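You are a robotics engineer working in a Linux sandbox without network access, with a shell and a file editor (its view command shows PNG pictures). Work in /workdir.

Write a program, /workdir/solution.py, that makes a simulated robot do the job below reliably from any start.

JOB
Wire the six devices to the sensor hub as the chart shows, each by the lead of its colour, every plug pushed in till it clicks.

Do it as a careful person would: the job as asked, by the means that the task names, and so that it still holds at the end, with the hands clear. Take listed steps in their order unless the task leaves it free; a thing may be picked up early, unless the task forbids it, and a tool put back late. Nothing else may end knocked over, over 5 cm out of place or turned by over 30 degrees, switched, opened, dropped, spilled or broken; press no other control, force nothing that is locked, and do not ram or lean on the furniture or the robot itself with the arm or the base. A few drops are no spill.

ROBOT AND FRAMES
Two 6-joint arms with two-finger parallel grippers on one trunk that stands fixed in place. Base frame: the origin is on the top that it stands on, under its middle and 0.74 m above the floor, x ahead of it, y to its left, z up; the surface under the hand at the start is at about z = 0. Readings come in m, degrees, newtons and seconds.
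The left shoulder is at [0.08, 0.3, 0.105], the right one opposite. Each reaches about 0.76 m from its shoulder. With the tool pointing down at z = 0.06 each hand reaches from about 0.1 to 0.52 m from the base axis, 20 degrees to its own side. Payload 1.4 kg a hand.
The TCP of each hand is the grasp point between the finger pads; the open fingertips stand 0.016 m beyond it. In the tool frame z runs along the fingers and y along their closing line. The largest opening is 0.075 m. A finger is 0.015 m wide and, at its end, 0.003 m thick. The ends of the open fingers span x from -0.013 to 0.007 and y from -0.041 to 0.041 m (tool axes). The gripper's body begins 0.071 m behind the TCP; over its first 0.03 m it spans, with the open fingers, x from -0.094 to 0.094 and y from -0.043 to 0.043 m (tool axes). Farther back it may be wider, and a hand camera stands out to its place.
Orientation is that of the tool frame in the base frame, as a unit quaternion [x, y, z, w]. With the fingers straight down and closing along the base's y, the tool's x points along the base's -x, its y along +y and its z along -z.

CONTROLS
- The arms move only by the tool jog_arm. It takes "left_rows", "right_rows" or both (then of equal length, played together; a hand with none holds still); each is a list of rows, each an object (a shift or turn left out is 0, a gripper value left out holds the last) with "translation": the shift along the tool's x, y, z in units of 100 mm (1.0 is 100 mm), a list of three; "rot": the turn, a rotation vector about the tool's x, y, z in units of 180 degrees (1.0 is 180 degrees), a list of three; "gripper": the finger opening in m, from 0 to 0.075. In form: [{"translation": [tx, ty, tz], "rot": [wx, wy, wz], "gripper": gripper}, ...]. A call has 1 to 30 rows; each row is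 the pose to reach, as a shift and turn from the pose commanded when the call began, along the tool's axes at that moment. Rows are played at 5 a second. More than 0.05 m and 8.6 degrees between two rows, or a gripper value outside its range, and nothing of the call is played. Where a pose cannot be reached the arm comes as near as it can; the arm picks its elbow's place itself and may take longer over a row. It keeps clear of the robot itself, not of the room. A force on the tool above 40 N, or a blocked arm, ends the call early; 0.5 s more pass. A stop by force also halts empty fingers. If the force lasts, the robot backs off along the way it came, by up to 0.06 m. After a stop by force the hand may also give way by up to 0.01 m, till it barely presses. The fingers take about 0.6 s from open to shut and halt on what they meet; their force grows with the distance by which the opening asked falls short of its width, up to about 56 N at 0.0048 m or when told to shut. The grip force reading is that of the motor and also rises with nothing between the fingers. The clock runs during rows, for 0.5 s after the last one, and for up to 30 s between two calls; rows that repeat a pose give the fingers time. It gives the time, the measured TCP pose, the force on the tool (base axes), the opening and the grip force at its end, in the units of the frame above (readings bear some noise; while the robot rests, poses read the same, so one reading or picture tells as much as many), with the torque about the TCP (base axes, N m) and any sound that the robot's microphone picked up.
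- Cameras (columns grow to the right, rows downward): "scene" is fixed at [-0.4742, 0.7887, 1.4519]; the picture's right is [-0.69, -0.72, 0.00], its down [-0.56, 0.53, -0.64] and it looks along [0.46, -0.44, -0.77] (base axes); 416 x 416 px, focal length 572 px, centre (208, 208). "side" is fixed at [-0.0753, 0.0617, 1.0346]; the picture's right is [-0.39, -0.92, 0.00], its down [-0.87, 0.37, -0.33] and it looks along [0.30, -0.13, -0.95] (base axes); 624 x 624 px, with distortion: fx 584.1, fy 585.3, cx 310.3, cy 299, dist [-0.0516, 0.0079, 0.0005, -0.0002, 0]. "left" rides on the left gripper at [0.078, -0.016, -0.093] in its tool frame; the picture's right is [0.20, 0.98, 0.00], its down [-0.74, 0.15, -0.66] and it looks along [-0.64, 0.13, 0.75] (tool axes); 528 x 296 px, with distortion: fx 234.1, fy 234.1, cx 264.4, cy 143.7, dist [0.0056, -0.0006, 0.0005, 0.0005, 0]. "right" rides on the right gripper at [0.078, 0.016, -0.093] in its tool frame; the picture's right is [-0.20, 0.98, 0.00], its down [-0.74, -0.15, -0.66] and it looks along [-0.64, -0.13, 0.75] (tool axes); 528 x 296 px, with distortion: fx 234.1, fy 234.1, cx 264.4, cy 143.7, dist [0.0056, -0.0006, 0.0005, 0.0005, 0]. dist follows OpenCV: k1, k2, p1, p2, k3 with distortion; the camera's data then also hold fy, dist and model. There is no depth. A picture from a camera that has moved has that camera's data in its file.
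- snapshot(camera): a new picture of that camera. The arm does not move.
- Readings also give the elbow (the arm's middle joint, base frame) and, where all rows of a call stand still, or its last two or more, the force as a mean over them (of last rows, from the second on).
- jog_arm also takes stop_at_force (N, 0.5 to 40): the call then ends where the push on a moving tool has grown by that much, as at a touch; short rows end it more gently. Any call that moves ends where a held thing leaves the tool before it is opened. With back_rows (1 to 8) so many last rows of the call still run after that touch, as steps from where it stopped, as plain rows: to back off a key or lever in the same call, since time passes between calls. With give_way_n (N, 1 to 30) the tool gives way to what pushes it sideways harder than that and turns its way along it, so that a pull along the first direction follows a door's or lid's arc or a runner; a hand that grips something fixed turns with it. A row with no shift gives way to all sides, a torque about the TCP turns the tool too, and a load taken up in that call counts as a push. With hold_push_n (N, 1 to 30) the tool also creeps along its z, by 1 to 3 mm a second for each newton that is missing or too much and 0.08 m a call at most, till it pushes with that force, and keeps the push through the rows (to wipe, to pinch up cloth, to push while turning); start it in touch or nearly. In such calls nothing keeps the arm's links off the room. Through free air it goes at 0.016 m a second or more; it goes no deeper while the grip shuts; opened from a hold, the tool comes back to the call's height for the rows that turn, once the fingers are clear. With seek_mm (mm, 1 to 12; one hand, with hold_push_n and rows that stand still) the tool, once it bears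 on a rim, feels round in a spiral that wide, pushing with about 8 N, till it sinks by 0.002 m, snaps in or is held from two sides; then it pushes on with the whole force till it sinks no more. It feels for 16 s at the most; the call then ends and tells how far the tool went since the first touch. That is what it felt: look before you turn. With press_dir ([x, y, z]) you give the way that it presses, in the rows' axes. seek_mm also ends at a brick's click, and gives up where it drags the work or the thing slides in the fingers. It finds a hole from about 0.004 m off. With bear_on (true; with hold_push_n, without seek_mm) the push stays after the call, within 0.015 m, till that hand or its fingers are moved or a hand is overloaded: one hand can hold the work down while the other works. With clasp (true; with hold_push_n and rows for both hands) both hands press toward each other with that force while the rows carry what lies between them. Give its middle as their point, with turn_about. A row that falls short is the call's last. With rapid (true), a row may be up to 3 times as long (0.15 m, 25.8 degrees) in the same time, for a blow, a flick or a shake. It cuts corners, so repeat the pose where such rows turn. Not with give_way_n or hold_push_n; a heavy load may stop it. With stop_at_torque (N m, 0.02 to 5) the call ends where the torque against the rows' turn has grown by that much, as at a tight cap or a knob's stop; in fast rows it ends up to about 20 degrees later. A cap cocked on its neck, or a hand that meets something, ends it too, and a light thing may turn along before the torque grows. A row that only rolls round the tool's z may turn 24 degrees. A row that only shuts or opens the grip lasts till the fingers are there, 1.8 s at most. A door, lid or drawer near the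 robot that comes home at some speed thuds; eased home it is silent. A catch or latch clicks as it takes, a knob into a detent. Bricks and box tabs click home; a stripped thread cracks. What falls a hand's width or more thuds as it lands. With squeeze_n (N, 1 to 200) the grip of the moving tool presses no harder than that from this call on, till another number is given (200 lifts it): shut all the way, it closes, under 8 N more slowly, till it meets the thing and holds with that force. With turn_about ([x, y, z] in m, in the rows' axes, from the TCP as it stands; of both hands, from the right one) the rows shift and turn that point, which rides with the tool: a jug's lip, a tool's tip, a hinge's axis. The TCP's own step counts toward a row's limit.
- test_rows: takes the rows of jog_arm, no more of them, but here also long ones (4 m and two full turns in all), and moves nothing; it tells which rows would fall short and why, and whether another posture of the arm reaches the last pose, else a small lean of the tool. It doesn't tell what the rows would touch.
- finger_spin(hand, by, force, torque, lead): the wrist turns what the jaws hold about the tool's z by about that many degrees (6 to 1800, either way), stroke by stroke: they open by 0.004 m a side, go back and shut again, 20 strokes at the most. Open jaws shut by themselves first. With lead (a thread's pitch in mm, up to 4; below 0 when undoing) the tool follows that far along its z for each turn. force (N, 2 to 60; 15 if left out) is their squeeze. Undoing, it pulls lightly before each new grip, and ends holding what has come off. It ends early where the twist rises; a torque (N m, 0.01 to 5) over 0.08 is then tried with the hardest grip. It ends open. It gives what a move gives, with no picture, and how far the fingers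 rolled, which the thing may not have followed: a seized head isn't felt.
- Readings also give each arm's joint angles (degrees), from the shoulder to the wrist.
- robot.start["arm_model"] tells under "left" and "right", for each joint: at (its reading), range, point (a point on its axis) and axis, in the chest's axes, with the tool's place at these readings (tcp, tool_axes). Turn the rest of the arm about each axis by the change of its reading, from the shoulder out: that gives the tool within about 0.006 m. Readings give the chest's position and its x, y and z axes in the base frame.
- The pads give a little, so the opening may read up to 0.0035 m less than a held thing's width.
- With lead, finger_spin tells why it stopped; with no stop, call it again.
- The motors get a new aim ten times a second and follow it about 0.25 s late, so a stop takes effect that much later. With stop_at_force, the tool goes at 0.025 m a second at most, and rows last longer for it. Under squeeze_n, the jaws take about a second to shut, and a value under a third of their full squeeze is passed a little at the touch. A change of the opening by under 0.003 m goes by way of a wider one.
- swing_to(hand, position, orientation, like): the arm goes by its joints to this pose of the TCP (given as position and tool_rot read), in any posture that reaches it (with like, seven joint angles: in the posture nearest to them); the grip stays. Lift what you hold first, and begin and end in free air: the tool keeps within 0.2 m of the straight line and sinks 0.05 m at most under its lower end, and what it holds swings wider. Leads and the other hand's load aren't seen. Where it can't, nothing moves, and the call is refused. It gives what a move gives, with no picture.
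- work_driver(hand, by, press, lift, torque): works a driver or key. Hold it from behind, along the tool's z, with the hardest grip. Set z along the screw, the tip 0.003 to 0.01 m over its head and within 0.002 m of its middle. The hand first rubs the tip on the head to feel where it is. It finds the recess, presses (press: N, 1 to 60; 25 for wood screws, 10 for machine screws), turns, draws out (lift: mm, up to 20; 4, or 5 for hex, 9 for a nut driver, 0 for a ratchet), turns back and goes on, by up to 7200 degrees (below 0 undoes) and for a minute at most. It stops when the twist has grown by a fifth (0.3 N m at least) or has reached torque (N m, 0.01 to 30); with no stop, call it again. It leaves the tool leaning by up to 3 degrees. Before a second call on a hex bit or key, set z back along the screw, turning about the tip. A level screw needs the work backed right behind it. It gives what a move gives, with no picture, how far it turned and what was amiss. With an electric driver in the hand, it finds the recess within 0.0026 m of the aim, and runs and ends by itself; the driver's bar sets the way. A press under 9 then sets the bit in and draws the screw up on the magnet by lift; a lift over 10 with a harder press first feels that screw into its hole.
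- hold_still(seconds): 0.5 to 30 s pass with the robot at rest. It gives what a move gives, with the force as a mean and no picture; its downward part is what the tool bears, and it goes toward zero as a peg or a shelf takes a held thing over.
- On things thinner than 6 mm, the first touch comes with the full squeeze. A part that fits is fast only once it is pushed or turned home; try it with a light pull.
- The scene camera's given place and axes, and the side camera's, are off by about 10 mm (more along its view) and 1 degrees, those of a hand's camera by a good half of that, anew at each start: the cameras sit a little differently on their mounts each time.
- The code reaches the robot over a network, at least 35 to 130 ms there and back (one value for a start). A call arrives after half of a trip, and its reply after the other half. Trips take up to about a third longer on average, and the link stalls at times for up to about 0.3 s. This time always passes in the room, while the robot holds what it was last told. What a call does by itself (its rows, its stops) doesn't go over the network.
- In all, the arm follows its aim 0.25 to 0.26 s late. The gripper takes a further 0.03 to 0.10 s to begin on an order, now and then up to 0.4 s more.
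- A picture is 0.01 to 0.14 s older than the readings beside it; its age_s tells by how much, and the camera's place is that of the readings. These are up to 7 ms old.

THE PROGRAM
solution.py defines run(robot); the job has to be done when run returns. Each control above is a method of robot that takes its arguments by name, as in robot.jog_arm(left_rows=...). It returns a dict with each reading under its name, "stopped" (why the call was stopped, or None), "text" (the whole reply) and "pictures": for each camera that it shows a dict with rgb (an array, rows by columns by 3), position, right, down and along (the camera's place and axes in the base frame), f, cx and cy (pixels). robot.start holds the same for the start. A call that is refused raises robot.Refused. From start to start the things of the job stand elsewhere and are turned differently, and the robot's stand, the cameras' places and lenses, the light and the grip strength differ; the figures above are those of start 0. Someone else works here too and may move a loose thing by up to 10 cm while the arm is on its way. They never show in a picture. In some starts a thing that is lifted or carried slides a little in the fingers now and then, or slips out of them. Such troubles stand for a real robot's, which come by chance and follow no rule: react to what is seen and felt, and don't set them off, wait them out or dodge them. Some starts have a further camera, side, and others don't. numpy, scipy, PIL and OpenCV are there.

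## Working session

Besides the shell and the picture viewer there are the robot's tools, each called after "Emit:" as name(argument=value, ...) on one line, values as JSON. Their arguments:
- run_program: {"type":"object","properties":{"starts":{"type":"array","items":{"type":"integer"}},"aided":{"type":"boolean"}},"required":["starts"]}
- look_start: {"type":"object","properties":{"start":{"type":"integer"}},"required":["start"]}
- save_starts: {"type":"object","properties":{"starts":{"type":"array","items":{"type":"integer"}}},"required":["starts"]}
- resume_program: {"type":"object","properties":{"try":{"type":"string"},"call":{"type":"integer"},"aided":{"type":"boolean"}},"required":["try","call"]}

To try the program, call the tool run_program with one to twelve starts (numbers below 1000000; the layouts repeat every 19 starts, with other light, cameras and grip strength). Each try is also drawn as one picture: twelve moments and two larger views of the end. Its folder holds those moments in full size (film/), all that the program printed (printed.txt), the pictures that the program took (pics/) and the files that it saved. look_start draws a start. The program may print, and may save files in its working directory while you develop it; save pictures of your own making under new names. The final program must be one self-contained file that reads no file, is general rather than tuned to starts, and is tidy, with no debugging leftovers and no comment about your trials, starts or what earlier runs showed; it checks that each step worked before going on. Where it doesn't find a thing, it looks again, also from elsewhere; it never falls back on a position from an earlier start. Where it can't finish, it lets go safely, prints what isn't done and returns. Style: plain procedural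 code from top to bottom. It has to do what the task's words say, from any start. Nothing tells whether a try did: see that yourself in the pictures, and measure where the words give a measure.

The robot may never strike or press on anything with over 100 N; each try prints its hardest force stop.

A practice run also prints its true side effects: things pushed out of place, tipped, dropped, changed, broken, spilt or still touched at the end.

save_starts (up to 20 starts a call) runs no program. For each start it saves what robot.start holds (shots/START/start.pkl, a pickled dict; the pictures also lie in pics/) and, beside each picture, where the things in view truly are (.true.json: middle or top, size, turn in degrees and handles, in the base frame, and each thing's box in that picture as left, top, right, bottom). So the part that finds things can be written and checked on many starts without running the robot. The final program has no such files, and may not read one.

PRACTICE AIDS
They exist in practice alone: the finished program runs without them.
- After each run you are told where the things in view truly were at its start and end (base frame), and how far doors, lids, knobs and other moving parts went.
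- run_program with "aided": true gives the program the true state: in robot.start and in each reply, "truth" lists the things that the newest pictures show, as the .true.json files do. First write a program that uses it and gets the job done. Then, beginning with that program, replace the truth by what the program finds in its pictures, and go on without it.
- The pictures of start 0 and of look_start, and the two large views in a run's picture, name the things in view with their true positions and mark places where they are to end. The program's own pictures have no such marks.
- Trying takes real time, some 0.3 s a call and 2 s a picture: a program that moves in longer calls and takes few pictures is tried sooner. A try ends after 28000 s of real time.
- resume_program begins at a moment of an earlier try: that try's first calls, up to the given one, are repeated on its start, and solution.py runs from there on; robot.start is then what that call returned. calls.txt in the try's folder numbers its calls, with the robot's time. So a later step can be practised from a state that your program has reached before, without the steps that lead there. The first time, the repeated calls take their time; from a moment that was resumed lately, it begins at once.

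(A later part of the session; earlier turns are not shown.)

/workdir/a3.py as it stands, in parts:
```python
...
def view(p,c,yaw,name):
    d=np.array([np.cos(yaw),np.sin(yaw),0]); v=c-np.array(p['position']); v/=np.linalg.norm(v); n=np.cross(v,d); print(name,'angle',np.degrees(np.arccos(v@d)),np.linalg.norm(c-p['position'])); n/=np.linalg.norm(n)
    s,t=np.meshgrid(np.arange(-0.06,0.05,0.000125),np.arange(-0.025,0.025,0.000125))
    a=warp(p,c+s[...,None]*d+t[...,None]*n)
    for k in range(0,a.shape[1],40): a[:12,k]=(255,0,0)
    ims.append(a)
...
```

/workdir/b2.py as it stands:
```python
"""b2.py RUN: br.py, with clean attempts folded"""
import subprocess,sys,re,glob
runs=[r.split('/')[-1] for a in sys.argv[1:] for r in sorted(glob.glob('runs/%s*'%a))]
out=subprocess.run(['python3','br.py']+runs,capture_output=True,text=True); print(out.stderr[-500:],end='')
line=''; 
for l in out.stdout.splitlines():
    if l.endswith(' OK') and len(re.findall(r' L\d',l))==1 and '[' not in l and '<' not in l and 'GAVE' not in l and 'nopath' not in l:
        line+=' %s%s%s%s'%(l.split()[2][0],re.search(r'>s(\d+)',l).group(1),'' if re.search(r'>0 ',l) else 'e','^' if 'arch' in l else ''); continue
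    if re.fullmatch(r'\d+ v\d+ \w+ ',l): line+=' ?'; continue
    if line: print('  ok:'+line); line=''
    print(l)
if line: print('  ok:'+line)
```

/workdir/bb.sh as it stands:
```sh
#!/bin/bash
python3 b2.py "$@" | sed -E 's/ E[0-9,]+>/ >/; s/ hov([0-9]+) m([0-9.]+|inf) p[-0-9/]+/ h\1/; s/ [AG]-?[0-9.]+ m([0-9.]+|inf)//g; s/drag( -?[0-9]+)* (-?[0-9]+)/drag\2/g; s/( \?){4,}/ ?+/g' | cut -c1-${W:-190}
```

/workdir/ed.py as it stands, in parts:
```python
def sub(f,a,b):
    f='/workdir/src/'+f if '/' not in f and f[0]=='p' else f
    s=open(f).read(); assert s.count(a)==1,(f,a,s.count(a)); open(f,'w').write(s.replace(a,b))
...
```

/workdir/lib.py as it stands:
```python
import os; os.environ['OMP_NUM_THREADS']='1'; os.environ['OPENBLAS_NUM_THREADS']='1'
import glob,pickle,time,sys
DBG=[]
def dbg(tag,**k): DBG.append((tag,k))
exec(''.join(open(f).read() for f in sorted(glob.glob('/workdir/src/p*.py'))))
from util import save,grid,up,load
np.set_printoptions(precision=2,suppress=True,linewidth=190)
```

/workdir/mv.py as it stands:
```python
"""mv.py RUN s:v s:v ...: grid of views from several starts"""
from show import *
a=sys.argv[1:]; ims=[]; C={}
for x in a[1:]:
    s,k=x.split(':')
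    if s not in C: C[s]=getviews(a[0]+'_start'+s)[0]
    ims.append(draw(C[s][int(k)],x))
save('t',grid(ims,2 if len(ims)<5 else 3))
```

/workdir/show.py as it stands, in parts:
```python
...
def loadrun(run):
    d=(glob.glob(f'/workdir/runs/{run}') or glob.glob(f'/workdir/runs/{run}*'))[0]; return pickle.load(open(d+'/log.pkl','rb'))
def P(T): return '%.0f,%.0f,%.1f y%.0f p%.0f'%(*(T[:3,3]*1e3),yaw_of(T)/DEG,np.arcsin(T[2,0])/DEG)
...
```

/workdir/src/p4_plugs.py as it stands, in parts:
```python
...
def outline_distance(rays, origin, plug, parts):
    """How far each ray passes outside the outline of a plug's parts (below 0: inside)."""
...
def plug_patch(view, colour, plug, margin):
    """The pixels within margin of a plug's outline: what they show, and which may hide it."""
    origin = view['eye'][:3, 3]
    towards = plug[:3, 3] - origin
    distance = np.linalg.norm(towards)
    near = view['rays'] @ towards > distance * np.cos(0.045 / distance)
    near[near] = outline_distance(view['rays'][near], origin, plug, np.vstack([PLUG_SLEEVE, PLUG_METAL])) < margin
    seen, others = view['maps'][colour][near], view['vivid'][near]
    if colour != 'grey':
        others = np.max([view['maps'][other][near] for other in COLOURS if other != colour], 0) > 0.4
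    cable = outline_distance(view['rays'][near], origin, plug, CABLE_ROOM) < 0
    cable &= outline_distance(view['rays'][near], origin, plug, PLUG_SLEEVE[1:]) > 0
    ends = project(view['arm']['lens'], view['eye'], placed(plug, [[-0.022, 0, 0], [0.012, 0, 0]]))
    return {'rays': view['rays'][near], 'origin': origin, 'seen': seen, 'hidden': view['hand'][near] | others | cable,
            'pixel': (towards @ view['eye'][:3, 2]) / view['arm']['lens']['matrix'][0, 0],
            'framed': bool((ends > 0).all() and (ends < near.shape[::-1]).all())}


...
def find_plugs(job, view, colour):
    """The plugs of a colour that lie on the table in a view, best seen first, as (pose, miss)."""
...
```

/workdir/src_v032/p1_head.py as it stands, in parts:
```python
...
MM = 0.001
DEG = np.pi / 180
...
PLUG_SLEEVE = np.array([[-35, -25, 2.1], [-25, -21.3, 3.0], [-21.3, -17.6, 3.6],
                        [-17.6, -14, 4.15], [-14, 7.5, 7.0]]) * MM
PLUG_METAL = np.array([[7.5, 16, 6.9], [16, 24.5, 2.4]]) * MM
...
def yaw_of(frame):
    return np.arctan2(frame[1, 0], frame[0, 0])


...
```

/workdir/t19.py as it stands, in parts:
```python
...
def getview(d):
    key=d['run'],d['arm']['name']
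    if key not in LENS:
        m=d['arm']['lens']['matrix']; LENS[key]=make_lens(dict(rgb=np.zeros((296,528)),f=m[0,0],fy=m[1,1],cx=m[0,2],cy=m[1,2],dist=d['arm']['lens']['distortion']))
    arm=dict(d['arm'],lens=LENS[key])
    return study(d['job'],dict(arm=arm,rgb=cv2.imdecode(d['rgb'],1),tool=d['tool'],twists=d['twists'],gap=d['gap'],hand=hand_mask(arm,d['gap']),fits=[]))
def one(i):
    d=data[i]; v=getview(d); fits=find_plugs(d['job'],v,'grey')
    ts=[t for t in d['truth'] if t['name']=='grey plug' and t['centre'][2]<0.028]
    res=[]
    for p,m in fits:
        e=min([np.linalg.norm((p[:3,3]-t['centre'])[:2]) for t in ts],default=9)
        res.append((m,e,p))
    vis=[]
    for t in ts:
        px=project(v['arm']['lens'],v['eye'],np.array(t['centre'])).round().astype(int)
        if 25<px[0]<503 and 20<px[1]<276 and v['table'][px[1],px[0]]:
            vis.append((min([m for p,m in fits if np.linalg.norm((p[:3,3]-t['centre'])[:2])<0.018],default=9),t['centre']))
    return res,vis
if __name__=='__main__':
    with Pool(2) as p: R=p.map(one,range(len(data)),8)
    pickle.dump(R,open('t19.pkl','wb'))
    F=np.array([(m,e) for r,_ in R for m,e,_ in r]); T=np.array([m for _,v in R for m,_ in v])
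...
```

View /workdir/v/t.png

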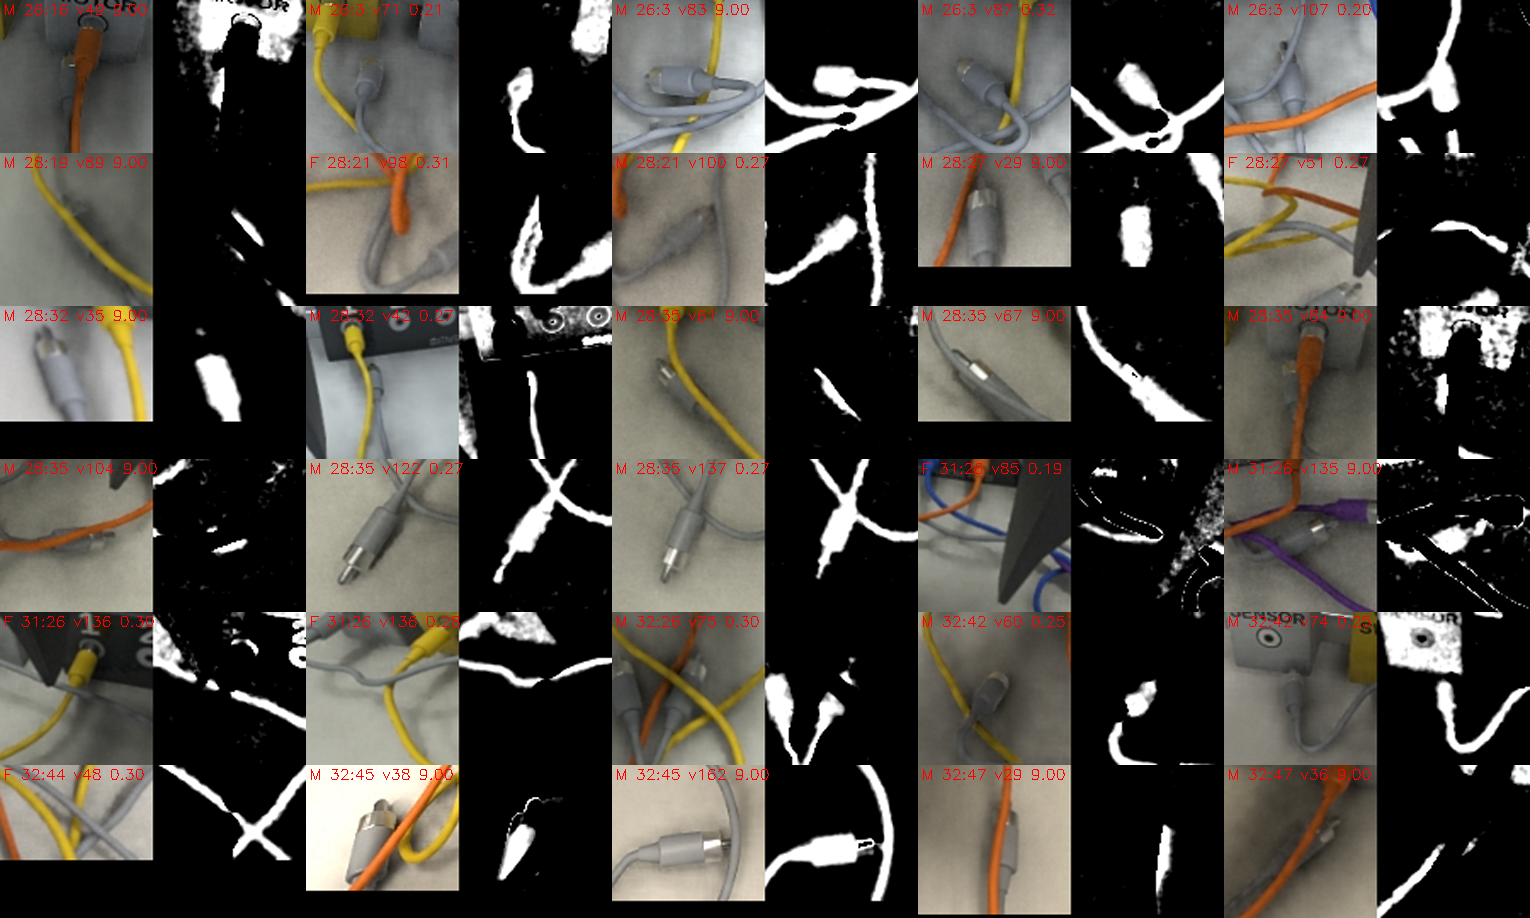

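```bash
cd /workdir && cat > t21.py <<'E'
from t19 import *
import t19,lib
for run,k in (('032_start45',162),('026_start3',83),('028_start35',122),('028_start35',67),('026_start3',107),('032_start47',29),('031_start26',135)):
    d=[d for d in data if d['run']==run and d['k']==k][0]; v=getview(d); out=[]
    old=lib.fit_plug
    def spy(*a):
        r=old(*a); out.append(r); return r
    lib.fit_plug=spy; lib.find_plugs(d['job'],v,'grey'); lib.fit_plug=old
    print(run,k,[(t['centre'],t['yaw'],t['tilt']) for t in d['truth'] if t['name']=='grey plug']); print('    ',[P(p)+' m%.2f'%m for p,m in out][:8])
E
python3 t21.py
```

```text
032_start45 162 [([0.322, 0.31, 0.007], -161.0, 90), ([0.455, 0.387, 0.035], -90.0, 90)]
     ['318,309,7.1 y-70 p2 m0.51', '315,317,6.9 y109 p1 m0.54']
026_start3 83 [([0.336, 0.134, 0.018], -161.0, 45), ([0.405, 0.075, 0.035], -91.0, 90)]
     ['338,136,7.2 y74 p1 m0.56', '338,139,7.0 y98 p0 m0.57', '276,187,7.1 y-107 p-0 minf', '279,195,7.1 y120 p1 minf', '328,116,7.0 y-108 p-1 m0.75', '325,116,7.0 y-78 p0 m0.89', '336,101,7.0 y-96 p1 m0.81', '336,105,7.0 y-46 p0 m0.50']
028_start35 122 [([0.455, 0.387, 0.035], -90.0, 91), ([0.314, 0.305, 0.01], 68.0, 75)]
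     ['313,311,7.1 y175 p-1 m0.27', '328,309,7.0 y-9 p-0 m0.43', '333,307,7.0 y-14 p0 m0.36', '314,311,7.2 y175 p-1 m0.29', '409,402,7.0 y-154 p1 m0.56', '431,412,6.9 y35 p-0 m0.43', '439,266,6.9 y47 p-0 m0.44', '438,259,6.9 y-100 p0 m0.50']
028_start35 67 [([0.401, 0.35, 0.007], -46.0, 90), ([0.454, 0.387, 0.034], -90.0, 94)]
     ['387,342,7.1 y-129 p-1 minf', '394,349,7.2 y39 p-1 minf', '388,343,7.2 y-129 p-1 minf', '396,354,7.0 y64 p-0 m0.39', '398,357,7.0 y64 p-0 m0.40', '396,353,7.4 y-135 p2 m0.53']
026_start3 107 [([0.331, 0.071, 0.008], 110.0, 87), ([0.404, 0.073, 0.034], -85.0, 92)]
     ['327,77,7.0 y19 p-0 m0.20', '316,74,7.1 y-170 p-0 m0.36', '308,114,6.9 y110 p1 m0.92', '308,114,7.1 y78 p1 m1.15', '306,106,6.9 y125 p0 m0.86', '308,113,7.1 y78 p1 m1.16']
032_start47 29 [([0.367, 0.169, 0.007], -94.0, 90), ([0.362, 0.105, 0.007], -94.0, 90)]
     ['367,165,6.9 y-3 p-0 m0.05', '354,164,7.0 y-174 p-0 m0.43']
031_start26 135 [([0.4, -0.005, 0.007], 15.0, 90), ([0.454, 0.386, 0.035], -86.0, 90)]
     ['395,3,7.0 y105 p-0 m0.41', '398,-7,6.9 y-77 p-1 m0.36']
```

```bash
cd /workdir && W=200 ./bb.sh 032_start49 032_start46 | head -130
```

```text
== 032_start49  chart 0.25 0.96  plan y3 g4 o2 y1 p7 b9 g10 p11 b5 o6 g0 g8
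  ok: y3 g4 o2
167 v31 yell 375,41 y-42 m0.02 >s1 l h32 >-17 drag-2 down(305,109,9,0)
  ok: y1 p7
295 v43 blue 376,-104 y22 m0.01|400,-164 y22 m0.01 >s5 r ASIDE h44 >0 down(309,-31,13,0)
  ok: b9
366 v51 purp 408,64 y12 m0.01 >s11 r ASIDE h52 >0 down(356,-173,10,0)
405 v54 blue 350,-28 y81 m0.20 >s5 r h55 >-17 drag-0 down(304,34,12,0)
  ok: g10 g8^ ?+
617 v78 purp 297,11 y94 m0.24 >s11 r h79
  ok: ?+
689 v92 purp 297,10 y95 m0.27
  ok: ?+
736 v101 purp  >s11 r h102
  ok: g0 ?+
819 v113 purp 297,-136 y-76 m0.30
  ok: ?+
855 v120 purp 292,-144 y107 m0.32
  ok: ?+
900 v129 purp  >s11 l(0, 39) h130 >-65 NOGRIP 0.0
  ok: ?+
953 v138 purp 290,-143 y-135 m0.28
  ok: ?+
979 v143 purp 296,-163 y-88 m0.29
  ok: ?+
1023 v152 purp  >s11 l(0, 39) h153 >26 down(309,106,13,0)
1072 v155 purp 299,108 y-14 m0.13 >s11 r h156 >26 NOGRIP 4.0 drag2
  ok: ?
1110 v158 purp 267,79 y32 m0.12 >s11 r(0, 20) h159 >42 down(264,131,11,16)
1151 v161 purp 274,87 y-27 m0.29 >s11 l(0, 20) h162 >0 NOGRIP 2.5 drag1
  ok: ? ?
1180 v165 purp 279,47 y-27 m0.14 >s11 r h166
1197 v167 purp 284,60 y-26 m0.32
1203 v168 purp 280,47 y-27 m0.14 >s11 r h169 >s11 SWAP <pop> work7:-19True L171:0/2/8/13 OK
1266 v172 purp 296,-78 y31 m0.12 >s7 r h173 >-17 drag2 down(305,-246,10,0)
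1305 v174 blue 351,-74 y54 m0.01 >s5 r h175 >-30 drag3 down(355,82,10,0)
  ok: b5 o6
1445 v186 purp 297,-126 y-35 m0.21 >s7 l h187 >-30 drag5 down(265,-207,12,-36)
1482 v188 purp 272,-214 y-27 m0.14 >s7 l h189 >26 down(301,-167,10,0)
1524 v191 purp 275,-163 y-24 m0.13 >s7 l h192 >-17 drag5 down(355,-204,12,-24)
1567 v193 purp 347,-200 y-57 m0.16 >s7 l h194 >26 L197:-3/22/26 [1609 F 40 N]/21 TUG3/3 down(357,-38,8,0)
1637 v198 purp 340,-27 y12 m0.30 >s7 r h199 >42 NOGRIP 0.0
  ok: ? ? p7
== 032_start46  chart 0.23 1.00  plan o2 y3 g4 g0 y1 p7 b9 b5 o6 g10 p11 g8
  ok: o2 y3
133 v26 yell 424,7 y4 m0.01 >s1 l ASIDE h27 >0 down(358,6,9,0)
  ok: g4
207 v34 purp 397,-68 y20 m0.01|420,-128 y20 m0.01 >s11 r ASIDE h35 >0 down(395,-386,9,0)
243 v37 blue 367,-304 y-2 m0.19 >s9 r h38 >42 down(393,-240,8,0)
  ok: p7 o6^
395 v50 grey 248,178 y72 m0.05 >s0 r(0, 39) h51 >0 down(267,161,10,0)
438 v53 grey 274,165 y41 m0.02 >s0 l h54 >0 L57:3/6/12 [476 blocked] GAVE/13 OK
485 v58 yell 389,-26 y-23 m0.01 >s1 l h59 >-30 drag2 down(266,154,9,0)
528 v60 yell 247,104 y-35 m0.01 >s1 l(0, 5) h61 >0 down(307,281,10,0)
562 v63 yell 307,264 y44 m0.14 >s1 l h64 >0 L67:6/9/12 [599 blocked] GAVE/10 L69:8/10/13 L70:8/10/15 OK
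  ok: b9 b5^
763 v81 purp 455,-254 y-55 m0.06 >s11 r ASIDE h82 >-65 NOGRIP 0.0
  ok: g10 g8^
895 v93 purp 456,-257 y-50 m0.05 >s11 r h94 >-65 NOGRIP 0.0
  ok: ?+
1016 v116 purp  NOT FOUND
  ok: ?+
1125 v138 purp  NOT FOUND >s11 SWAP <pop> work7:-15True L140:1/4/11 [1170 F 44 N]/8 L142:0/2/4 L143:4/7/12 OK
1216 v144 purp 431,-278 y-26 m0.07 >s7 r h145 >0 L148:6/10/13/15 [1255 blocked]/11 L150:4/7/13/17 OK
```

```bash
cd /workdir && python3 mv.py 032 49:51 49:54 49:78 49:79 49:113 49:143 49:155 49:165 49:193 46:37 46:81 46:93
```

```text
(no output)
```

View /workdir/v/t.png

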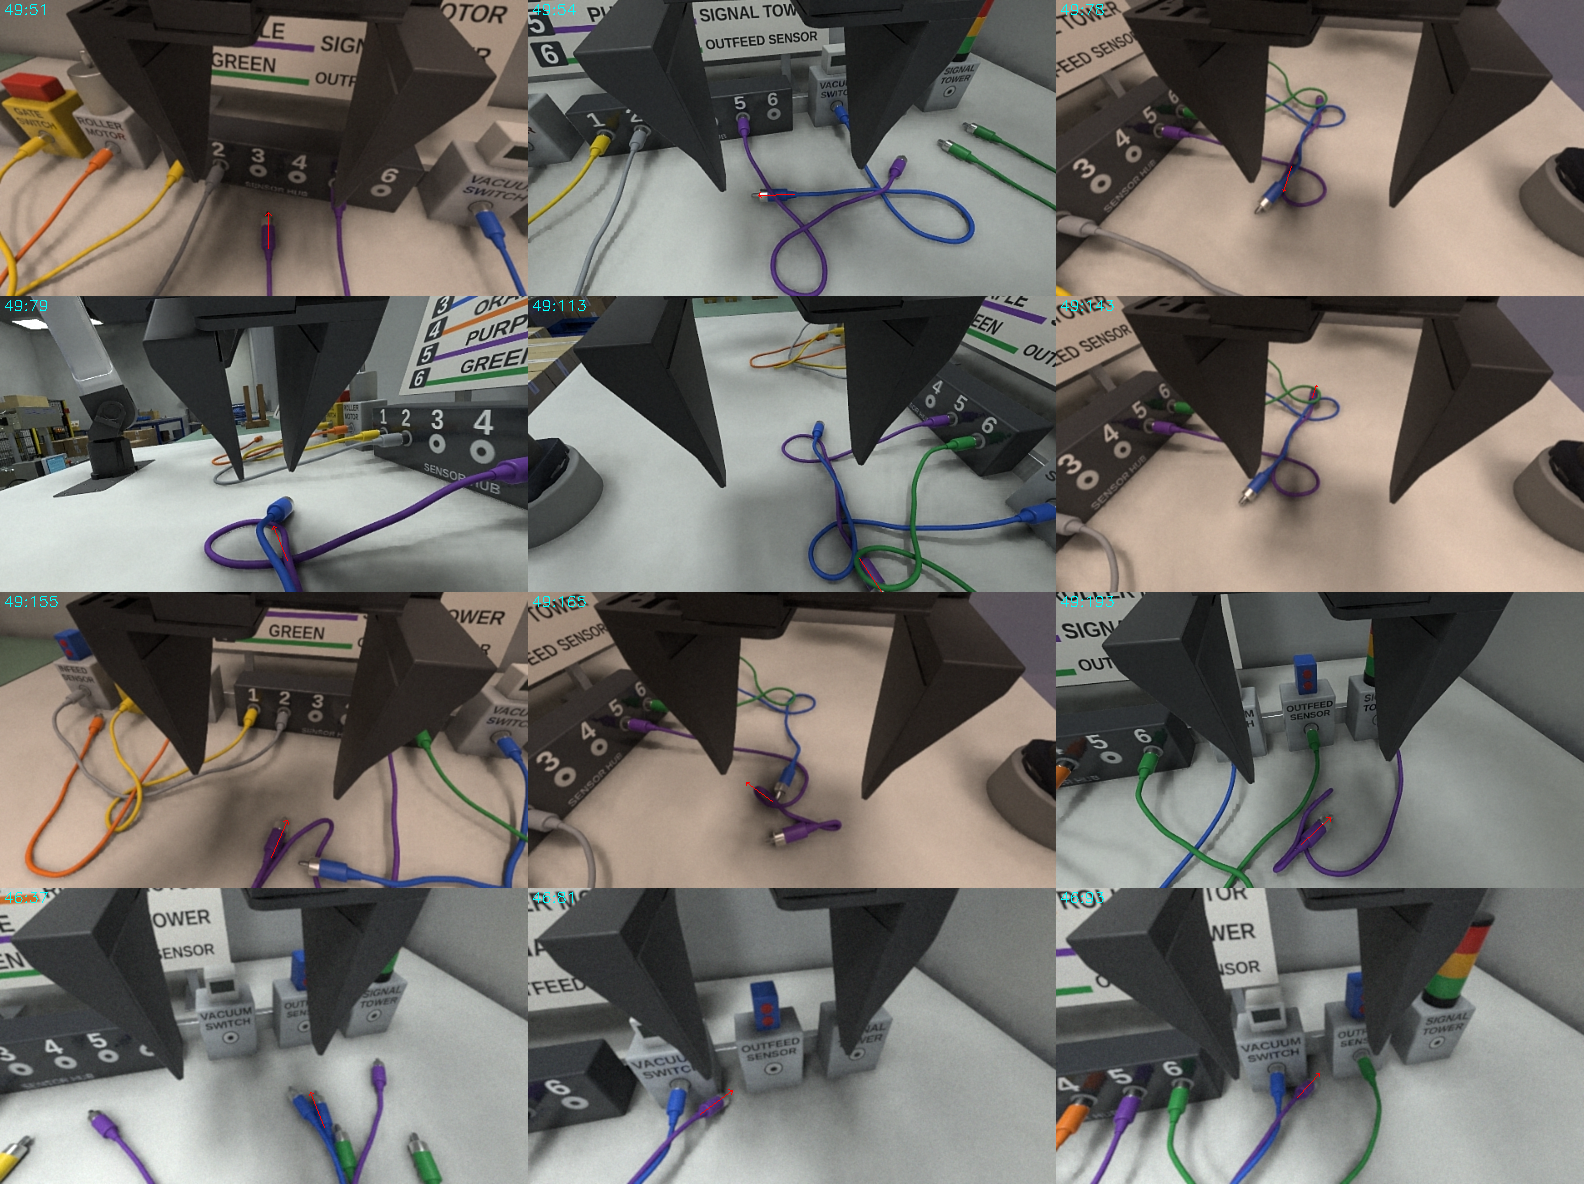

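```bash
cd /workdir && W=150 ./bb.sh 032_start26 032_start30 032_start39 032_start41 032_start42 032_start44 032_start47 032_start48 | sed -E 's/^([0-9]+) v([0-9]+) ([a-z]+) /\1 v\2 \3 /' | head -120; cat > t22.py <<'E'
from show import *
for d in sorted(glob.glob('runs/%s_*'%sys.argv[1])):
    L,st,job=loadrun(d.split('/')[1]); ms=[]; cur=[]
    for tag,t,c,k,_ in L:
        if tag=='lag':
            if k['k']==1 and cur: ms.append(cur); cur=[]
            cur.append((min(np.linalg.norm(k['lag']),np.linalg.norm(k['lag']-k['usual']))/MM,t))
    ms.append(cur)
    mx=[max(m) for m in ms if m]
    if mx: print(d[5:],len(mx),'median %.1f'%np.median([m[0] for m in mx]),['%.0f@%.0f'%m for m in sorted(mx)[::-1][:5]])
E
python3 t22.py 032
```

```text
== 032_start26  chart 0.28 1.00  plan o2 y3 g4 y1 p7 b9 b5 g10 g8 p11 o6 g0
  ok: o2
100 v21 yell 399,74 y-8 m0.01|406,137 y-8 m0.01 >s1 l ASIDE h22 >0 down(396,291,10,0)
  ok: y1 p7
216 v34 grey 312,226 y3 m0.05|353,209 y15 m0.07 >s4 l h35 >42 NOGRIP 24.6
235 v36 yell 415,151 y-28 m0.01 >s3 l h37 >0 L40:-0/1/4 L42:-1/1/4 L43:-0/2/4 L44:1/4/12 OK
  ok: b9
360 v50 purp 388,41 y24 m0.01 >s11 r ASIDE h51 >0 down(356,64,8,0)
392 v53 blue 389,-287 y-31 m0.01 >s5 r h54 >-17 drag0 down(306,-64,9,0)
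  ok: b5 g10 g8 p11
622 v75 grey 337,237 y29 m0.04|336,203 y-15 m0.30 >s4 l h76 >-45 drag-0 down(359,64,10,0)
  ok: g4 o6^
773 v87 grey 347,221 y44 m0.12 >s0 l h88 >-45 drag1 down(331,236,10,0)
  ok: g0
== 032_start30  chart 0.24 0.99  plan y3 g4 o2 y1 p7 b9 g10 p11 b5 o6 g0 g8
  ok: y3 g4 o2 y1^ p7
290 v41 blue 375,-103 y22 m0.01|398,-164 y22 m0.01 >s5 r ASIDE h42 >0 down(304,-21,10,0)
  ok: ? ?
326 v46 blue 341,-90 y-7 m0.01|312,-14 y37 m0.01 >s9 r h47 >0 L50:2/5/7 L52:2/7/13 OK
  ok: g10 g8 p11^
545 v68 blue 391,1 y92 m0.05 >s5 r(0, 5) h69 >-30 drag10 NOGRIP 3.2 drag9
570 v70 blue 382,-6 y79 m0.03 >s5 r h71 >-45 drag10 NOGRIP 3.2 drag8
  ok: b5
645 v77 oran 374,425 y37 m0.01 >s6 l h78 >0 arch6 L81:0/3/5 L83:3/6/13 OK
740 v84 grey 442,309 y25 m0.04 >s0 l h85 >-17 drag-0 down(356,289,10,0)
773 v86 grey 357,289 y-15 m0.09 >s0 l h87 >-30 [781 F 40 N] drag3 down(355,370,9,0)
804 v88 grey 359,370 y18 m0.05 >s0 l h89 >0 down(391,411,9,0)
832 v91 grey 382,387 y23 m0.07 >s0 l h92 >0 L95:6/8/11 L97:3/5/7 L98:3/7/10/12 [899 blocked]/8 L99:4/7/11/12 [916 blocked]/8 L101:3/5/8/11/14 down(307
961 v102 grey 311,389 y-0 m0.05 >s0 l h103 >0 L106:4/7/11/12 [994 blocked]/8 L108:5/8/12/15 [1017 blocked] GAVE/12 OK
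== 032_start39  chart 0.22 1.00  plan g0 y3 p7 b9 g10 p11 g4 o2 y1 b5 o6 g8
63 v16 oran 368,299 y-12 m0.01|355,236 y-12 m0.01 >s6 l ASIDE h17 >0 down(307,323,10,0)
  ok: g0 o2 y3 p7
242 v39 yell 373,16 y-10 m0.19 >s1 l h40 >-30 drag12 NOGRIP 3.2 drag10
274 v41 yell 390,43 y-10 m0.15 >s1 l h42 >-17 drag2 down(348,201,8,0)
  ok: y1
354 v48 blue 359,-238 y7 m0.01|355,-297 y3 m0.01 >s5 r ASIDE h49 >0 down(307,-218,9,0)
382 v51 blue 351,-295 y-1 m0.01 >s9 r h52 >0 [390 F 40 N] L55:-4/-2/5 OK
414 v56 purp 352,-39 y21 m0.01 >s11 r ASIDE h57 >0 down(308,-15,8,0)
  ok: b5
481 v64 gree 284,-359 y-76 m0.03 >s10 r h65 >0 [490 F 40 N] L68:-3/-1/4 OK
  ok: g8
567 v74 purp 317,-11 y38 m0.01 >s11 r h75 >0 L78:0/2/5 L80:1/2/12 OK
  ok: o6^ g4
== 032_start41  chart 0.18 0.98  plan o2 y3 g4 y1 p7 b9 g10 g8 p11 o6 g0 b5
  ok: o2 y3 g4 y1^ p7 b9 g10 g8^
438 v56 purp 270,93 y59 m0.01 >s11 r h57 >0 arch5 L60:4/7/14 [505 F 50 N]/11 OK
  ok: o6^
591 v66 grey 388,238 y20 m0.09 >s0 l h67 >-30 drag4 down(329,343,10,0)
  ok: g0
667 v73 blue 386,-256 y-2 m0.01 >s5 r h74 >-65 drag10 NOGRIP 3.2 drag9
  ok: ? ?
700 v77 blue 373,-268 y-18 m0.02 >s5 r h78 >-30 drag11 NOGRIP 3.0 drag10
724 v79 blue 381,-252 y-15 m0.14 >s5 r h80 >-65 drag2 TUG4/18 down(345,-239,9,0)
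755 v81 blue 339,-258 y-25 m0.01 >s5 r h82 >-45 drag7
  ok: b5e
== 032_start42  chart 0.17 0.99  plan y3 g4 o2 y1 b9 b5 p7 g10 g8 p11 o6 g0
  ok: y3 g4 o2 y1^
272 v36 purp 384,-74 y-29 m0.01|359,-102 y-60 m0.01 >s7 l h37 >0 L40:4/7/10/11/12 L42:3/8/13/17 OK
  ok: b9 b5e^ o6^
544 v58 grey 433,221 y25 m0.07 >s0 l h59 >-17 drag1 down(359,180,11,0)
580 v60 grey 379,200 y-16 m0.25 >s0 l h61 >-30 NOGRIP 0.0
594 v62 grey 392,185 y-31 m0.15 >s0 l h63 >0 L66:3/6/8 L68:1/3/5 L69:1/5/8/9 [665 blocked]/5 L70:0/4/7/9 [681 blocked]/5 L72:2/4/6 L73:0/2/4 down(358,
  ok: g0 g10
811 v84 purp 408,-169 y-18 m0.01 >s11 r ASIDE h85 >0 down(355,-262,9,-9)
  ok: g8^
913 v92 purp 366,-262 y-37 m0.06 >s11 r h93 >26 L96:7/10/14 [951 F 44 N]/10 L98:5/9/16 OK
== 032_start44  chart 0.25 1.00  plan y3 g4 o2 g0 y1 p7 b9 b5 o6 g10 g8 p11
  ok: y3 g4
134 v26 grey 417,5 y-26 m0.04 >s0 l ASIDE h27 >-30 drag4 down(358,235,10,0)
  ok: o2
223 v33 yell 408,-13 y-35 m0.01 >s1 l h34 >0 arch5 L37:-3/1/9 [298 blocked]/8 OK
  ok: p7 o6^
430 v48 grey 380,244 y73 m0.04 >s0 l h49 >0 NOGRIP 15.5
451 v50 grey 384,244 y76 m0.05 >s0 l h51 >-17 drag3 down(356,334,7,0)
  ok: g0 b9e
582 v62 blue 375,-262 y-25 m0.01 >s5 r h63 >0 arch6 TUG29/44 down(307,-386,10,0)
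  ok: g10
680 v70 gree 417,-349 y0 m0.01 >s8 r h71 >0 arch6 TUG21/43 down(379,-430,10,0)
  ok: p11
780 v78 blue 322,-389 y-49 m0.02 >s5 r h79 >-30 drag-2 down(305,-332,7,-24)
  ok: g8^
890 v85 blue 318,-339 y-40 m0.01 >s5 r h86 >0 L89:-4/-1/2/3 L91:-1/3/9 OK
== 032_start47  chart 0.28 0.97  plan o2 g0 y3 y1 o6 g4 p7 b9 b5 g10 p11 g8
  ok: o2 y3
127 v26 oran 408,269 y29 m0.01 >s6 l ASIDE h27 >0 down(337,308,8,0)
  ok: g0
195 v34 grey 409,91 y-28 m0.05 >s4 l h35 >-65 drag10 NOGRIP 3.0 drag4
  ok: ?
222 v37 grey 413,120 y-35 m0.09 >s4 l h38 >-17 drag1 down(362,57,8,0)
  ok: g4 y1
345 v49 oran 397,336 y42 m0.01 >s6 l h50 >0 L53:4/7/10/12/14 L55:5/7/10 L56:5/7/10 L57:5/8/10 L59:4/9/14/19 OK
  ok: p7 b9e b5^ g10 ? ?
668 v82 purp 314,21 y68 m0.01 >s11 r h83 >0 NOGRIP 24.3
682 v84 gree 444,-313 y-1 m0.01 >s8 r h85 >-17 drag0 down(400,-216,9,0)
  ok: g8
748 v91 purp 315,20 y68 m0.02 >s11 r h92 >-17 drag2 down(310,-50,10,0)
791 v93 purp 329,2 y50 m0.01 >s11 r h94 >-17 drag1 down(273,-102,11,25)
  ok: p11
== 032_start48  chart 0.21 1.00  plan o2 g0 y3 g4 y1 o6 p7 b9 b5 g10 g8 p11
  ok: o2
98 v21 oran 397,353 y32 m0.01 >s6 l ASIDE h22 >0 down(355,373,9,0)
  ok: g0 y3 g4 y1
292 v44 oran 401,372 y70 m0.05 >s6 l h45 >0 SNAGGED NOGRIP 12.6 drag7
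312 v47 oran 407,360 y69 m0.02 >s6 l h48 >-17 drag1 down(398,422,10,0)
  ok: o6 p7
446 v59 purp 432,-202 y10 m0.01 >s11 r ASIDE h60 >0 down(358,-262,9,0)
  ok: b9 b5^ g10 g8^
695 v82 purp 426,-267 y-50 m0.02 >s11 r h83 >0 SNAGGED NOGRIP 12.4 drag7
713 v85 purp 426,-261 y-51 m0.01 >s11 r h86 >-65 drag10 NOGRIP 3.8 drag11
737 v87 purp 412,-253 y-83 m0.05 >s11 r(180, 5) h88 >0 down(310,-313,8,-71)
770 v90 purp 319,-310 y-97 m0.02 >s11 r h91 >0 down(357,-350,11,0)
  ok: p11
032_start26 36 median 3.5 ['6@595', '6@831', '5@332', '5@806', '5@75']
032_start30 43 median 3.6 ['7@819', '6@761', '6@847', '6@796', '6@186']
032_start39 34 median 3.5 ['9@665', '6@507', '5@646', '5@374', '5@595']
032_start41 33 median 3.5 ['14@746', '8@805', '5@74', '5@395', '5@375']
032_start42 39 median 4.9 ['8@936', '8@321', '8@612', '7@498', '7@217']
032_start44 40 median 4.9 ['12@709', '11@618', '11@856', '9@379', '8@633']
032_start45 47 median 3.5 ['17@865', '13@851', '9@575', '6@467', '6@903']
032_start46 43 median 3.5 ['9@712', '7@1263', '7@267', '7@843', '5@582']
032_start47 37 median 3.7 ['5@630', '5@838', '5@696', '5@490', '4@149']
032_start48 36 median 3.6 ['5@487', '5@120', '5@831', '4@750', '4@534']
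032_start49 52 median 4.5 ['14@1614', '7@1241', '7@1044', '7@1063', '7@1423']
```

```bash
cd /workdir && cat al.py | head -30; python3 al.py 032_start30 | tail -14; python3 al.py 032_start42 | tail -19;  python3 al.py 032_start45 | tail -12; python3 al.py 032_start47 | sed -n 5,14p
```

```text
"""al.py RUNS: true alignment at each lined pose"""
from br import *
def true_sockets(L,job):
    ys=[];xs=[]
    P_=socket_points(job['rail'])
    for tag,t,c,d,truth in L:
        if tag=='filled':
            q=near(truth,d['colour'],P_[d['socket']]-[0.016,0,0])
            if q and np.linalg.norm(q['centre']-P_[d['socket']]+[0.016,0,0])<0.012:
                ys.append(q['centre'][1]+0.02*np.sin(((q['yaw']%180)-90)*DEG)-SOCKET_PLACES[d['socket']]); xs.append(q['centre'][0]+0.0155)
    return np.array([[np.median(xs),np.median(ys)+p,0.0345] for p in SOCKET_PLACES]),np.array(ys)-np.median(ys)
def align(run):
    L,st,job=loadrun(run); S,res=true_sockets(L,job); n=-1; col=''
    print('==',run,'gauge',((socket_points(job['rail'])-S).mean(0)*1e3).round(1),'yaw',round(job['rail'][3]/DEG,2),'res',(res*1e3).round(1))
    rows=[]
    for tag,t,c,d,truth in L:
        if tag=='look': n+=1
        col=d.get('colour',col)
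        if tag=='lined':
            q=near(truth,col,d['plug'][:3,3])
            if not q or col=='purple': rows.append(None); continue
            yaw=(q['yaw']%180)-90; h=(q['foot_top_z'][1]-q['foot_top_z'][0]); p=q['tilt']-90
            if q['yaw']>0: p=-p
            tip=q['centre']+0.025*np.array([np.cos(p*DEG),np.sin(yaw*DEG),np.sin(p*DEG)])
            rows.append(['v%d %s s%d r%d true %s y%d p%d | aimed %s estp %.0f |'%(n,col[:4],d['socket'],d['roll'],((tip-S[d['socket']])*1e3).round(1),yaw,p,((d['tip']-d['target'])*1e3).round(1),np.arcsin(d['plug'][2,0])/DEG)])
        if tag=='step' and rows and rows[-1]: rows[-1].append('s%.1f,%.1f'%(d['read']*1e3,d['tip'][2]*1e3))
        if tag=='push' and rows and rows[-1]: rows[-1].append('%.0f'%(d['tip'][0]*1e3)+(' SNAP' if 'snap' in d['heard'] else ''))
    for r in rows:
        if r: print(*r)
if __name__=='__main__':
v50 blue s9 r0 true [-9.5 -1.   2.4] y0 p2 | aimed [-8.5  0.7  0.1] estp -0 | s1.5,4.0 s1.9,2.4 s2.4,0.4 5 7
v52 blue s9 r0 true [-8.5 -2.  -1.1] y0 p1 | aimed [-7.1 -1.3 -3.1] estp -0 | s-0.5,-4.0 s1.8,-5.1 7 13 SNAP
v57 gree s10 r0 true [-3.5 -1.   6.9] y0 p1 | aimed [-6.1  0.6  3.3] estp 0 | s-2.0,-1.2 1 7 12 SNAP
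v62 gree s8 r0 true [-7.5  0.  -0.1] y0 p1 | aimed [-7.9 -0.8 -0.2] estp -0 | s-0.1,-0.2 s0.9,-0.5 5 11 15 SNAP
v76 blue s5 r0 true [-6.7  0.1 -2.5] y-2 p-7 | aimed [-8.2  1.7  1.4] estp 0 | s-0.4,4.0 s0.0,3.3 6 13 SNAP
v81 oran s6 r0 true [-7.5 -2.   1.9] y0 p1 | aimed [-7.5 -1.2  0.1] estp 0 | s0.4,1.9 s0.4,0.7 3 5
v83 oran s6 r0 true [-8.5 -0.6 -1.1] y1 p1 | aimed [-9.5 -2.6 -1.4] estp 0 | s-1.3,-1.4 s0.9,-1.7 s2.5,-1.5 6 13 SNAP
v95 grey s0 r0 true [-10.2   0.9   0.5] y2 p-14 | aimed [-7.8  0.2  1.7] estp -0 | s1.0,0.1 s3.1,0.4 s4.7,0.5 s5.5,0.1 8 11
v97 grey s0 r0 true [-7.1  0.4 -4.1] y1 p-13 | aimed [-5.4  1.1 -3.4] estp -0 | s2.2,-4.7 s2.7,-6.3 5 7
v98 grey s0 r0 true [-9.1  2.4  4.9] y1 p-13 | aimed [-7.2  1.6  5.2] estp -0 | s0.5,4.5 s2.3,4.1 s3.2,1.5 7 10 12 8
v99 grey s0 r0 true [-9.8  1.4  2.6] y1 p-9 | aimed [-7.4  0.8  4.1] estp -0 | s2.4,5.9 s3.0,3.1 s4.4,2.2 7 11 12 8
v101 grey s0 r0 true [-7.7  1.4  3.5] y1 p-7 | aimed [-5.2  1.9  4.9] estp 0 | s2.4,4.8 s2.8,2.7 5 8 11 14
v106 grey s0 r0 true [-10.5   0.3   1.6] y3 p-16 | aimed [-8.6  0.3  0.7] estp -0 | s2.0,3.1 s2.8,2.1 s3.7,-0.3 7 11 12 8
v108 grey s0 r0 true [-8.   3.3  0.7] y3 p-11 | aimed [-5.5  2.8  0.6] estp 0 | s2.1,0.1 s3.6,0.1 s5.2,-0.7 8 12 15 12 SNAP
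== 032_start42 gauge [-4.9  0.7  0.6] yaw 0.17 res [ 0.   0.3  1.   1.  -1.  -0.   0.   1.  -1.3  0. ]
v20 yell s3 r0 true [-6.5  1.   4.8] y0 p3 | aimed [-6.9  3.6  3.3] estp 0 | s0.7,1.5 s2.9,-1.0 s4.1,-1.3 8 15 SNAP
v25 grey s4 r0 true [-8.5 -2.   4.5] y0 p0 | aimed [-7.8 -1.1  2.7] estp 0 | s-0.6,-0.8 s1.0,-1.9 6 14 SNAP
v30 oran s2 r0 true [-9.5 -0.   2.5] y0 p0 | aimed [-7.3  1.1  1.3] estp -0 | s1.7,2.9 s2.2,0.9 s3.1,-1.2 6 15 SNAP
v35 yell s1 r0 true [-7.5 -0.   0.9] y0 p1 | aimed [-8.5  0.8 -0.1] estp -0 | s-0.3,-0.4 s-0.8,-1.5 3 8 13 SNAP
v47 blue s9 r0 true [-8.5 -1.   2.4] y0 p2 | aimed [-6.8  0.9  0.6] estp 0 | s-0.0,-0.1 s2.5,-0.1 s3.6,-1.5 6 14 SNAP
v52 blue s5 r0 true [-4.5 -2.   2.4] y0 p2 | aimed [-8.9  0.9  0.5] estp -0 | s-1.8,0.5 s-0.6,-0.9 3 10 SNAP
v57 oran s6 r0 true [-7.5 -2.4  3.9] y-1 p1 | aimed [-8.1 -0.8  0.6] estp -0 | s-0.5,-0.7 s-0.3,-2.3 6 14 SNAP
v66 grey s0 r0 true [-9.2  7.  -1.5] y14 p-21 | aimed [-8.1 -0.   1.8] estp -0 | s0.6,2.3 s2.7,2.4 s3.4,1.7 6 8
v68 grey s0 r0 true [-6.   7.6 -5.1] y13 p-20 | aimed [-5.5  1.  -2.1] estp 0 | s0.4,-5.1 s0.9,-6.6 3 5
v69 grey s0 r0 true [-9.   9.   2.9] y14 p-20 | aimed [-8.6  1.   5.6] estp 0 | s-1.8,5.3 s0.6,5.6 s1.4,3.3 5 8 9 5
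v70 grey s0 r0 true [-8.6  6.8  3.2] y11 p-17 | aimed [-8.5  1.9  5.8] estp -0 | s-0.4,3.5 s0.3,2.7 4 7 9 5
v72 grey s0 r0 true [-9.1  5.9  2.9] y9 p-13 | aimed [-9.1  0.2  5.3] estp 0 | s0.0,8.4 s0.7,5.3 s2.0,3.0 4 6
v73 grey s0 r0 true [-8.2 10.3 -1.5] y10 p-14 | aimed [-8.2  5.   1. ] estp 0 | s0.7,-1.1 s0.5,-3.5 2 4
v78 grey s0 r0 true [-7.5  0.9  2.1] y2 p-1 | aimed [-7.3 -0.3  1.5] estp 0 | s-0.1,0.7 s1.8,0.0 s3.0,-0.1 6 13 SNAP
v83 gree s10 r0 true [-6.6 -0.4  4.2] y-1 p4 | aimed [-7.9 -0.1  1. ] estp 0 | s-1.1,0.5 s-0.9,-2.2 1 7 13 SNAP
v91 gree s8 r0 true [-7.5 -2.   1.4] y0 p2 | aimed [-8.9  0.1 -0.5] estp -0 | s-0.1,0.9 s0.6,-0.7 5 12 SNAP
v64 gree s8 r0 true [-6.5  0.   2.4] y0 p2 | aimed [-7.7  0.   0.6] estp -0 | s-0.4,0.5 s0.8,-0.8 3 11 SNAP
v74 oran s6 r0 true [-6.5  1.   2.9] y0 p1 | aimed [-9.  -0.2  1.8] estp 0 | s-1.8,-0.6 s-0.3,-0.5 3 11 SNAP
v99 grey s0 r0 true [-8.5  0.   0.4] y0 p2 | aimed [-8.1  2.7  0.4] estp -0 | s0.9,2.5 s1.3,0.8 5 14 SNAP
v112 grey s4 r0 true [-12.8 -17.4  -3.1] y-44 p-25 | aimed [-7.  -0.4  1.1] estp 0 | s0.1,1.8 s6.0,3.0 s7.1,3.6 s7.5,3.1 10 13
v114 grey s4 r0 true [ -7.8 -15.7  -7.1] y-45 p-25 | aimed [-2.7  0.9 -4.1] estp -0 | s5.5,-3.0 s6.1,-3.9 8 10
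v115 grey s4 r0 true [ -9.8 -17.7   0.9] y-45 p-25 | aimed [-3.8 -0.   4.4] estp -0 | s5.2,5.7 s5.8,4.1 s7.5,3.7 10 12
v116 grey s4 r0 true [ -8.8 -13.7  -3.1] y-45 p-25 | aimed [-2.9  4.2 -0.1] estp -0 | s5.4,-1.0 s5.8,-2.1 8 10
v118 grey s4 r0 true [ -9.8 -20.   -3.1] y-46 p-25 | aimed [-4.7 -2.7  0.6] estp -0 | s5.1,0.4 s5.7,-1.0 s6.4,-2.1 8 11
v119 grey s4 r0 true [-10.8 -15.  -14.1] y-46 p-25 | aimed [ -5.8   1.2 -10.1] estp -0 | s5.5,-5.4 s6.1,-7.4 s6.2,-9.1 8 11
v121 grey s4 r0 true [-9.5  2.   1.4] y0 p2 | aimed [-8.7 -0.   0.4] estp -0 | s0.3,1.6 s2.3,-0.1 s4.2,0.1 s5.0,-0.3 9 15 SNAP
v143 grey s0 r0 true [-7.5  1.   3.5] y0 p0 | aimed [-7.6 -0.2  1.7] estp 0 | s0.3,0.4 s0.4,-1.6 5 13 SNAP
v218 grey s4 r0 true [-6.6 -0.4  6.1] y-1 p6 | aimed [-6.2  0.1  2.1] estp 0 | s0.1,1.7 s0.4,-0.1 3
v43 grey s4 r0 true [-8.5 -2.   2.5] y0 p0 | aimed [-8.1  0.5  1.3] estp 0 | s-1.1,0.4 s1.5,0.6 s2.0,-0.9 8 15 SNAP
v48 yell s1 r0 true [-3.5  1.   2.9] y0 p1 | aimed [-7.1  0.7  1.8] estp 0 | s-2.3,-1.7 2 10 SNAP
v53 oran s6 r-10 true [-11.5  -3.    0.9] y0 p1 | aimed [-7.7 -0.5  0.3] estp 0 | s0.6,3.1 s4.0,2.7 s4.2,1.5 7 10 12 14
v55 oran s6 r0 true [-9.6 -3.   4.1] y0 p6 | aimed [-5.4  0.1  2.9] estp -0 | s1.8,0.5 s4.1,-0.4 s4.6,-1.8 7 10
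v56 oran s6 r0 true [-8.6 -3.  -2.9] y0 p6 | aimed [-5.  -0.7 -2.8] estp 0 | s4.2,1.0 s4.6,1.1 s5.0,0.6 7 10
v57 oran s6 r0 true [-9.6 -3.   8.1] y0 p6 | aimed [-6.4 -0.7  6.2] estp -0 | s4.1,6.3 s4.2,5.4 s5.1,4.5 8 10
v59 oran s6 r0 true [-6.7  2.   2.5] y0 p7 | aimed [-3.8  3.4  2. ] estp 0 | s3.0,2.7 s4.4,1.8 9 14 19 SNAP
v69 blue s9 r0 true [-7.5 -2.4  2.4] y-1 p2 | aimed [-7.7 -0.8  1.1] estp 0 | s-0.0,-1.0 s2.2,-1.4 s3.0,-1.5 6 13 SNAP
v74 blue s5 r0 true [-8.5 -0.4  5.4] y-1 p2 | aimed [-7.7 -1.   2.1] estp -0 | s0.2,1.5 s0.9,-0.8 3 9 14 SNAP
v79 gree s10 r0 true [-7.6 -2.4  4.2] y-1 p4 | aimed [-7.8 -0.1  0.9] estp 0 | s-0.8,0.1 s0.8,-1.5 3 9 13 SNAP
```

```bash
cd /workdir && python3 - <<'E'
s=open('t19.py').read()
s=s.replace("        res.append((m,e,p))","""        res.append((m,e,p))
        if e<0.018:
            t=min(ts,key=lambda t:np.linalg.norm((p[:3,3]-t['centre'])[:2])); ERR.append((m,(p[:3,3]-t['centre'])@p[:3,0],(p[:3,3]-t['centre'])@p[:3,1],(yaw_of(p)/DEG-t['yaw'])%180-90,yaw_of(p)/DEG,i,*p[:2,3]))""")
s=s.replace("    res=[]\n","    res=[]; ERR=[]\n").replace("    return res,vis","    return res,vis,ERR")
s=s.replace("    pickle.dump(R,open('t19.pkl','wb'))","""    E=np.array(sum([r[2] for r in R],[])); R=[r[:2] for r in R]
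    print('along sd %.1f mean %.1f aside sd %.1f yaw sd %.1f; >6mm %d; backward %d'%(E[:,1].std()/MM,E[:,1].mean()/MM,E[:,2].std()/MM,E[:,3].std(),(np.abs(E[:,1]-E[:,1].mean())>0.006).sum(),(np.abs(E[:,4])>120).sum()))
    pickle.dump(R,open('t19.pkl','wb'))""")
open('t19.py','w').write(s)
E
python3 t19.py | head -5; cp src/p4_plugs.py /tmp/p4.bak; python3 - <<'E'
from ed import *
sub(P,"""    cable &= outline_distance(view['rays'][near], origin, plug, PLUG_SLEEVE[1:]) > 0
""","""    if colour == 'grey':
        cable |= outline_distance(view['rays'][near], origin, plug, PLUG_METAL) < MM
    cable &= outline_distance(view['rays'][near], origin, plug, PLUG_SLEEVE[1:]) > 0
""")
E
python3 t19.py; cp /tmp/p4.bak src/p4_plugs.py; ls shots | wc -l; ls shots | tr '\n' ' '
```

```text
along sd 3.5 mean -1.7 aside sd 3.6 yaw sd 12.2; >6mm 15; backward 5
miss 0 0.1 true 183 false 0
miss 0.1 0.2 true 38 false 1
miss 0.2 0.33 true 19 false 6
visible 259 good 215 poor 19 missed 25
along sd 3.6 mean -1.4 aside sd 3.6 yaw sd 12.1; >6mm 17; backward 3
miss 0 0.1 true 198 false 0
miss 0.1 0.2 true 35 false 1
miss 0.2 0.33 true 10 false 5
visible 259 good 227 poor 10 missed 22
false [('31:26', 3), ('28:21', 2), ('28:27', 1)]
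missed [('28:35', 10), ('26:3', 7), ('32:45', 4), ('26:16', 2), ('28:32', 2), ('32:47', 2), ('28:19', 1), ('28:27', 1), ('31:26', 1), ('32:26', 1), ('32:42', 1)]
19
0 1 10 11 12 13 14 15 16 17 18 2 3 4 5 6 7 8 9 
```

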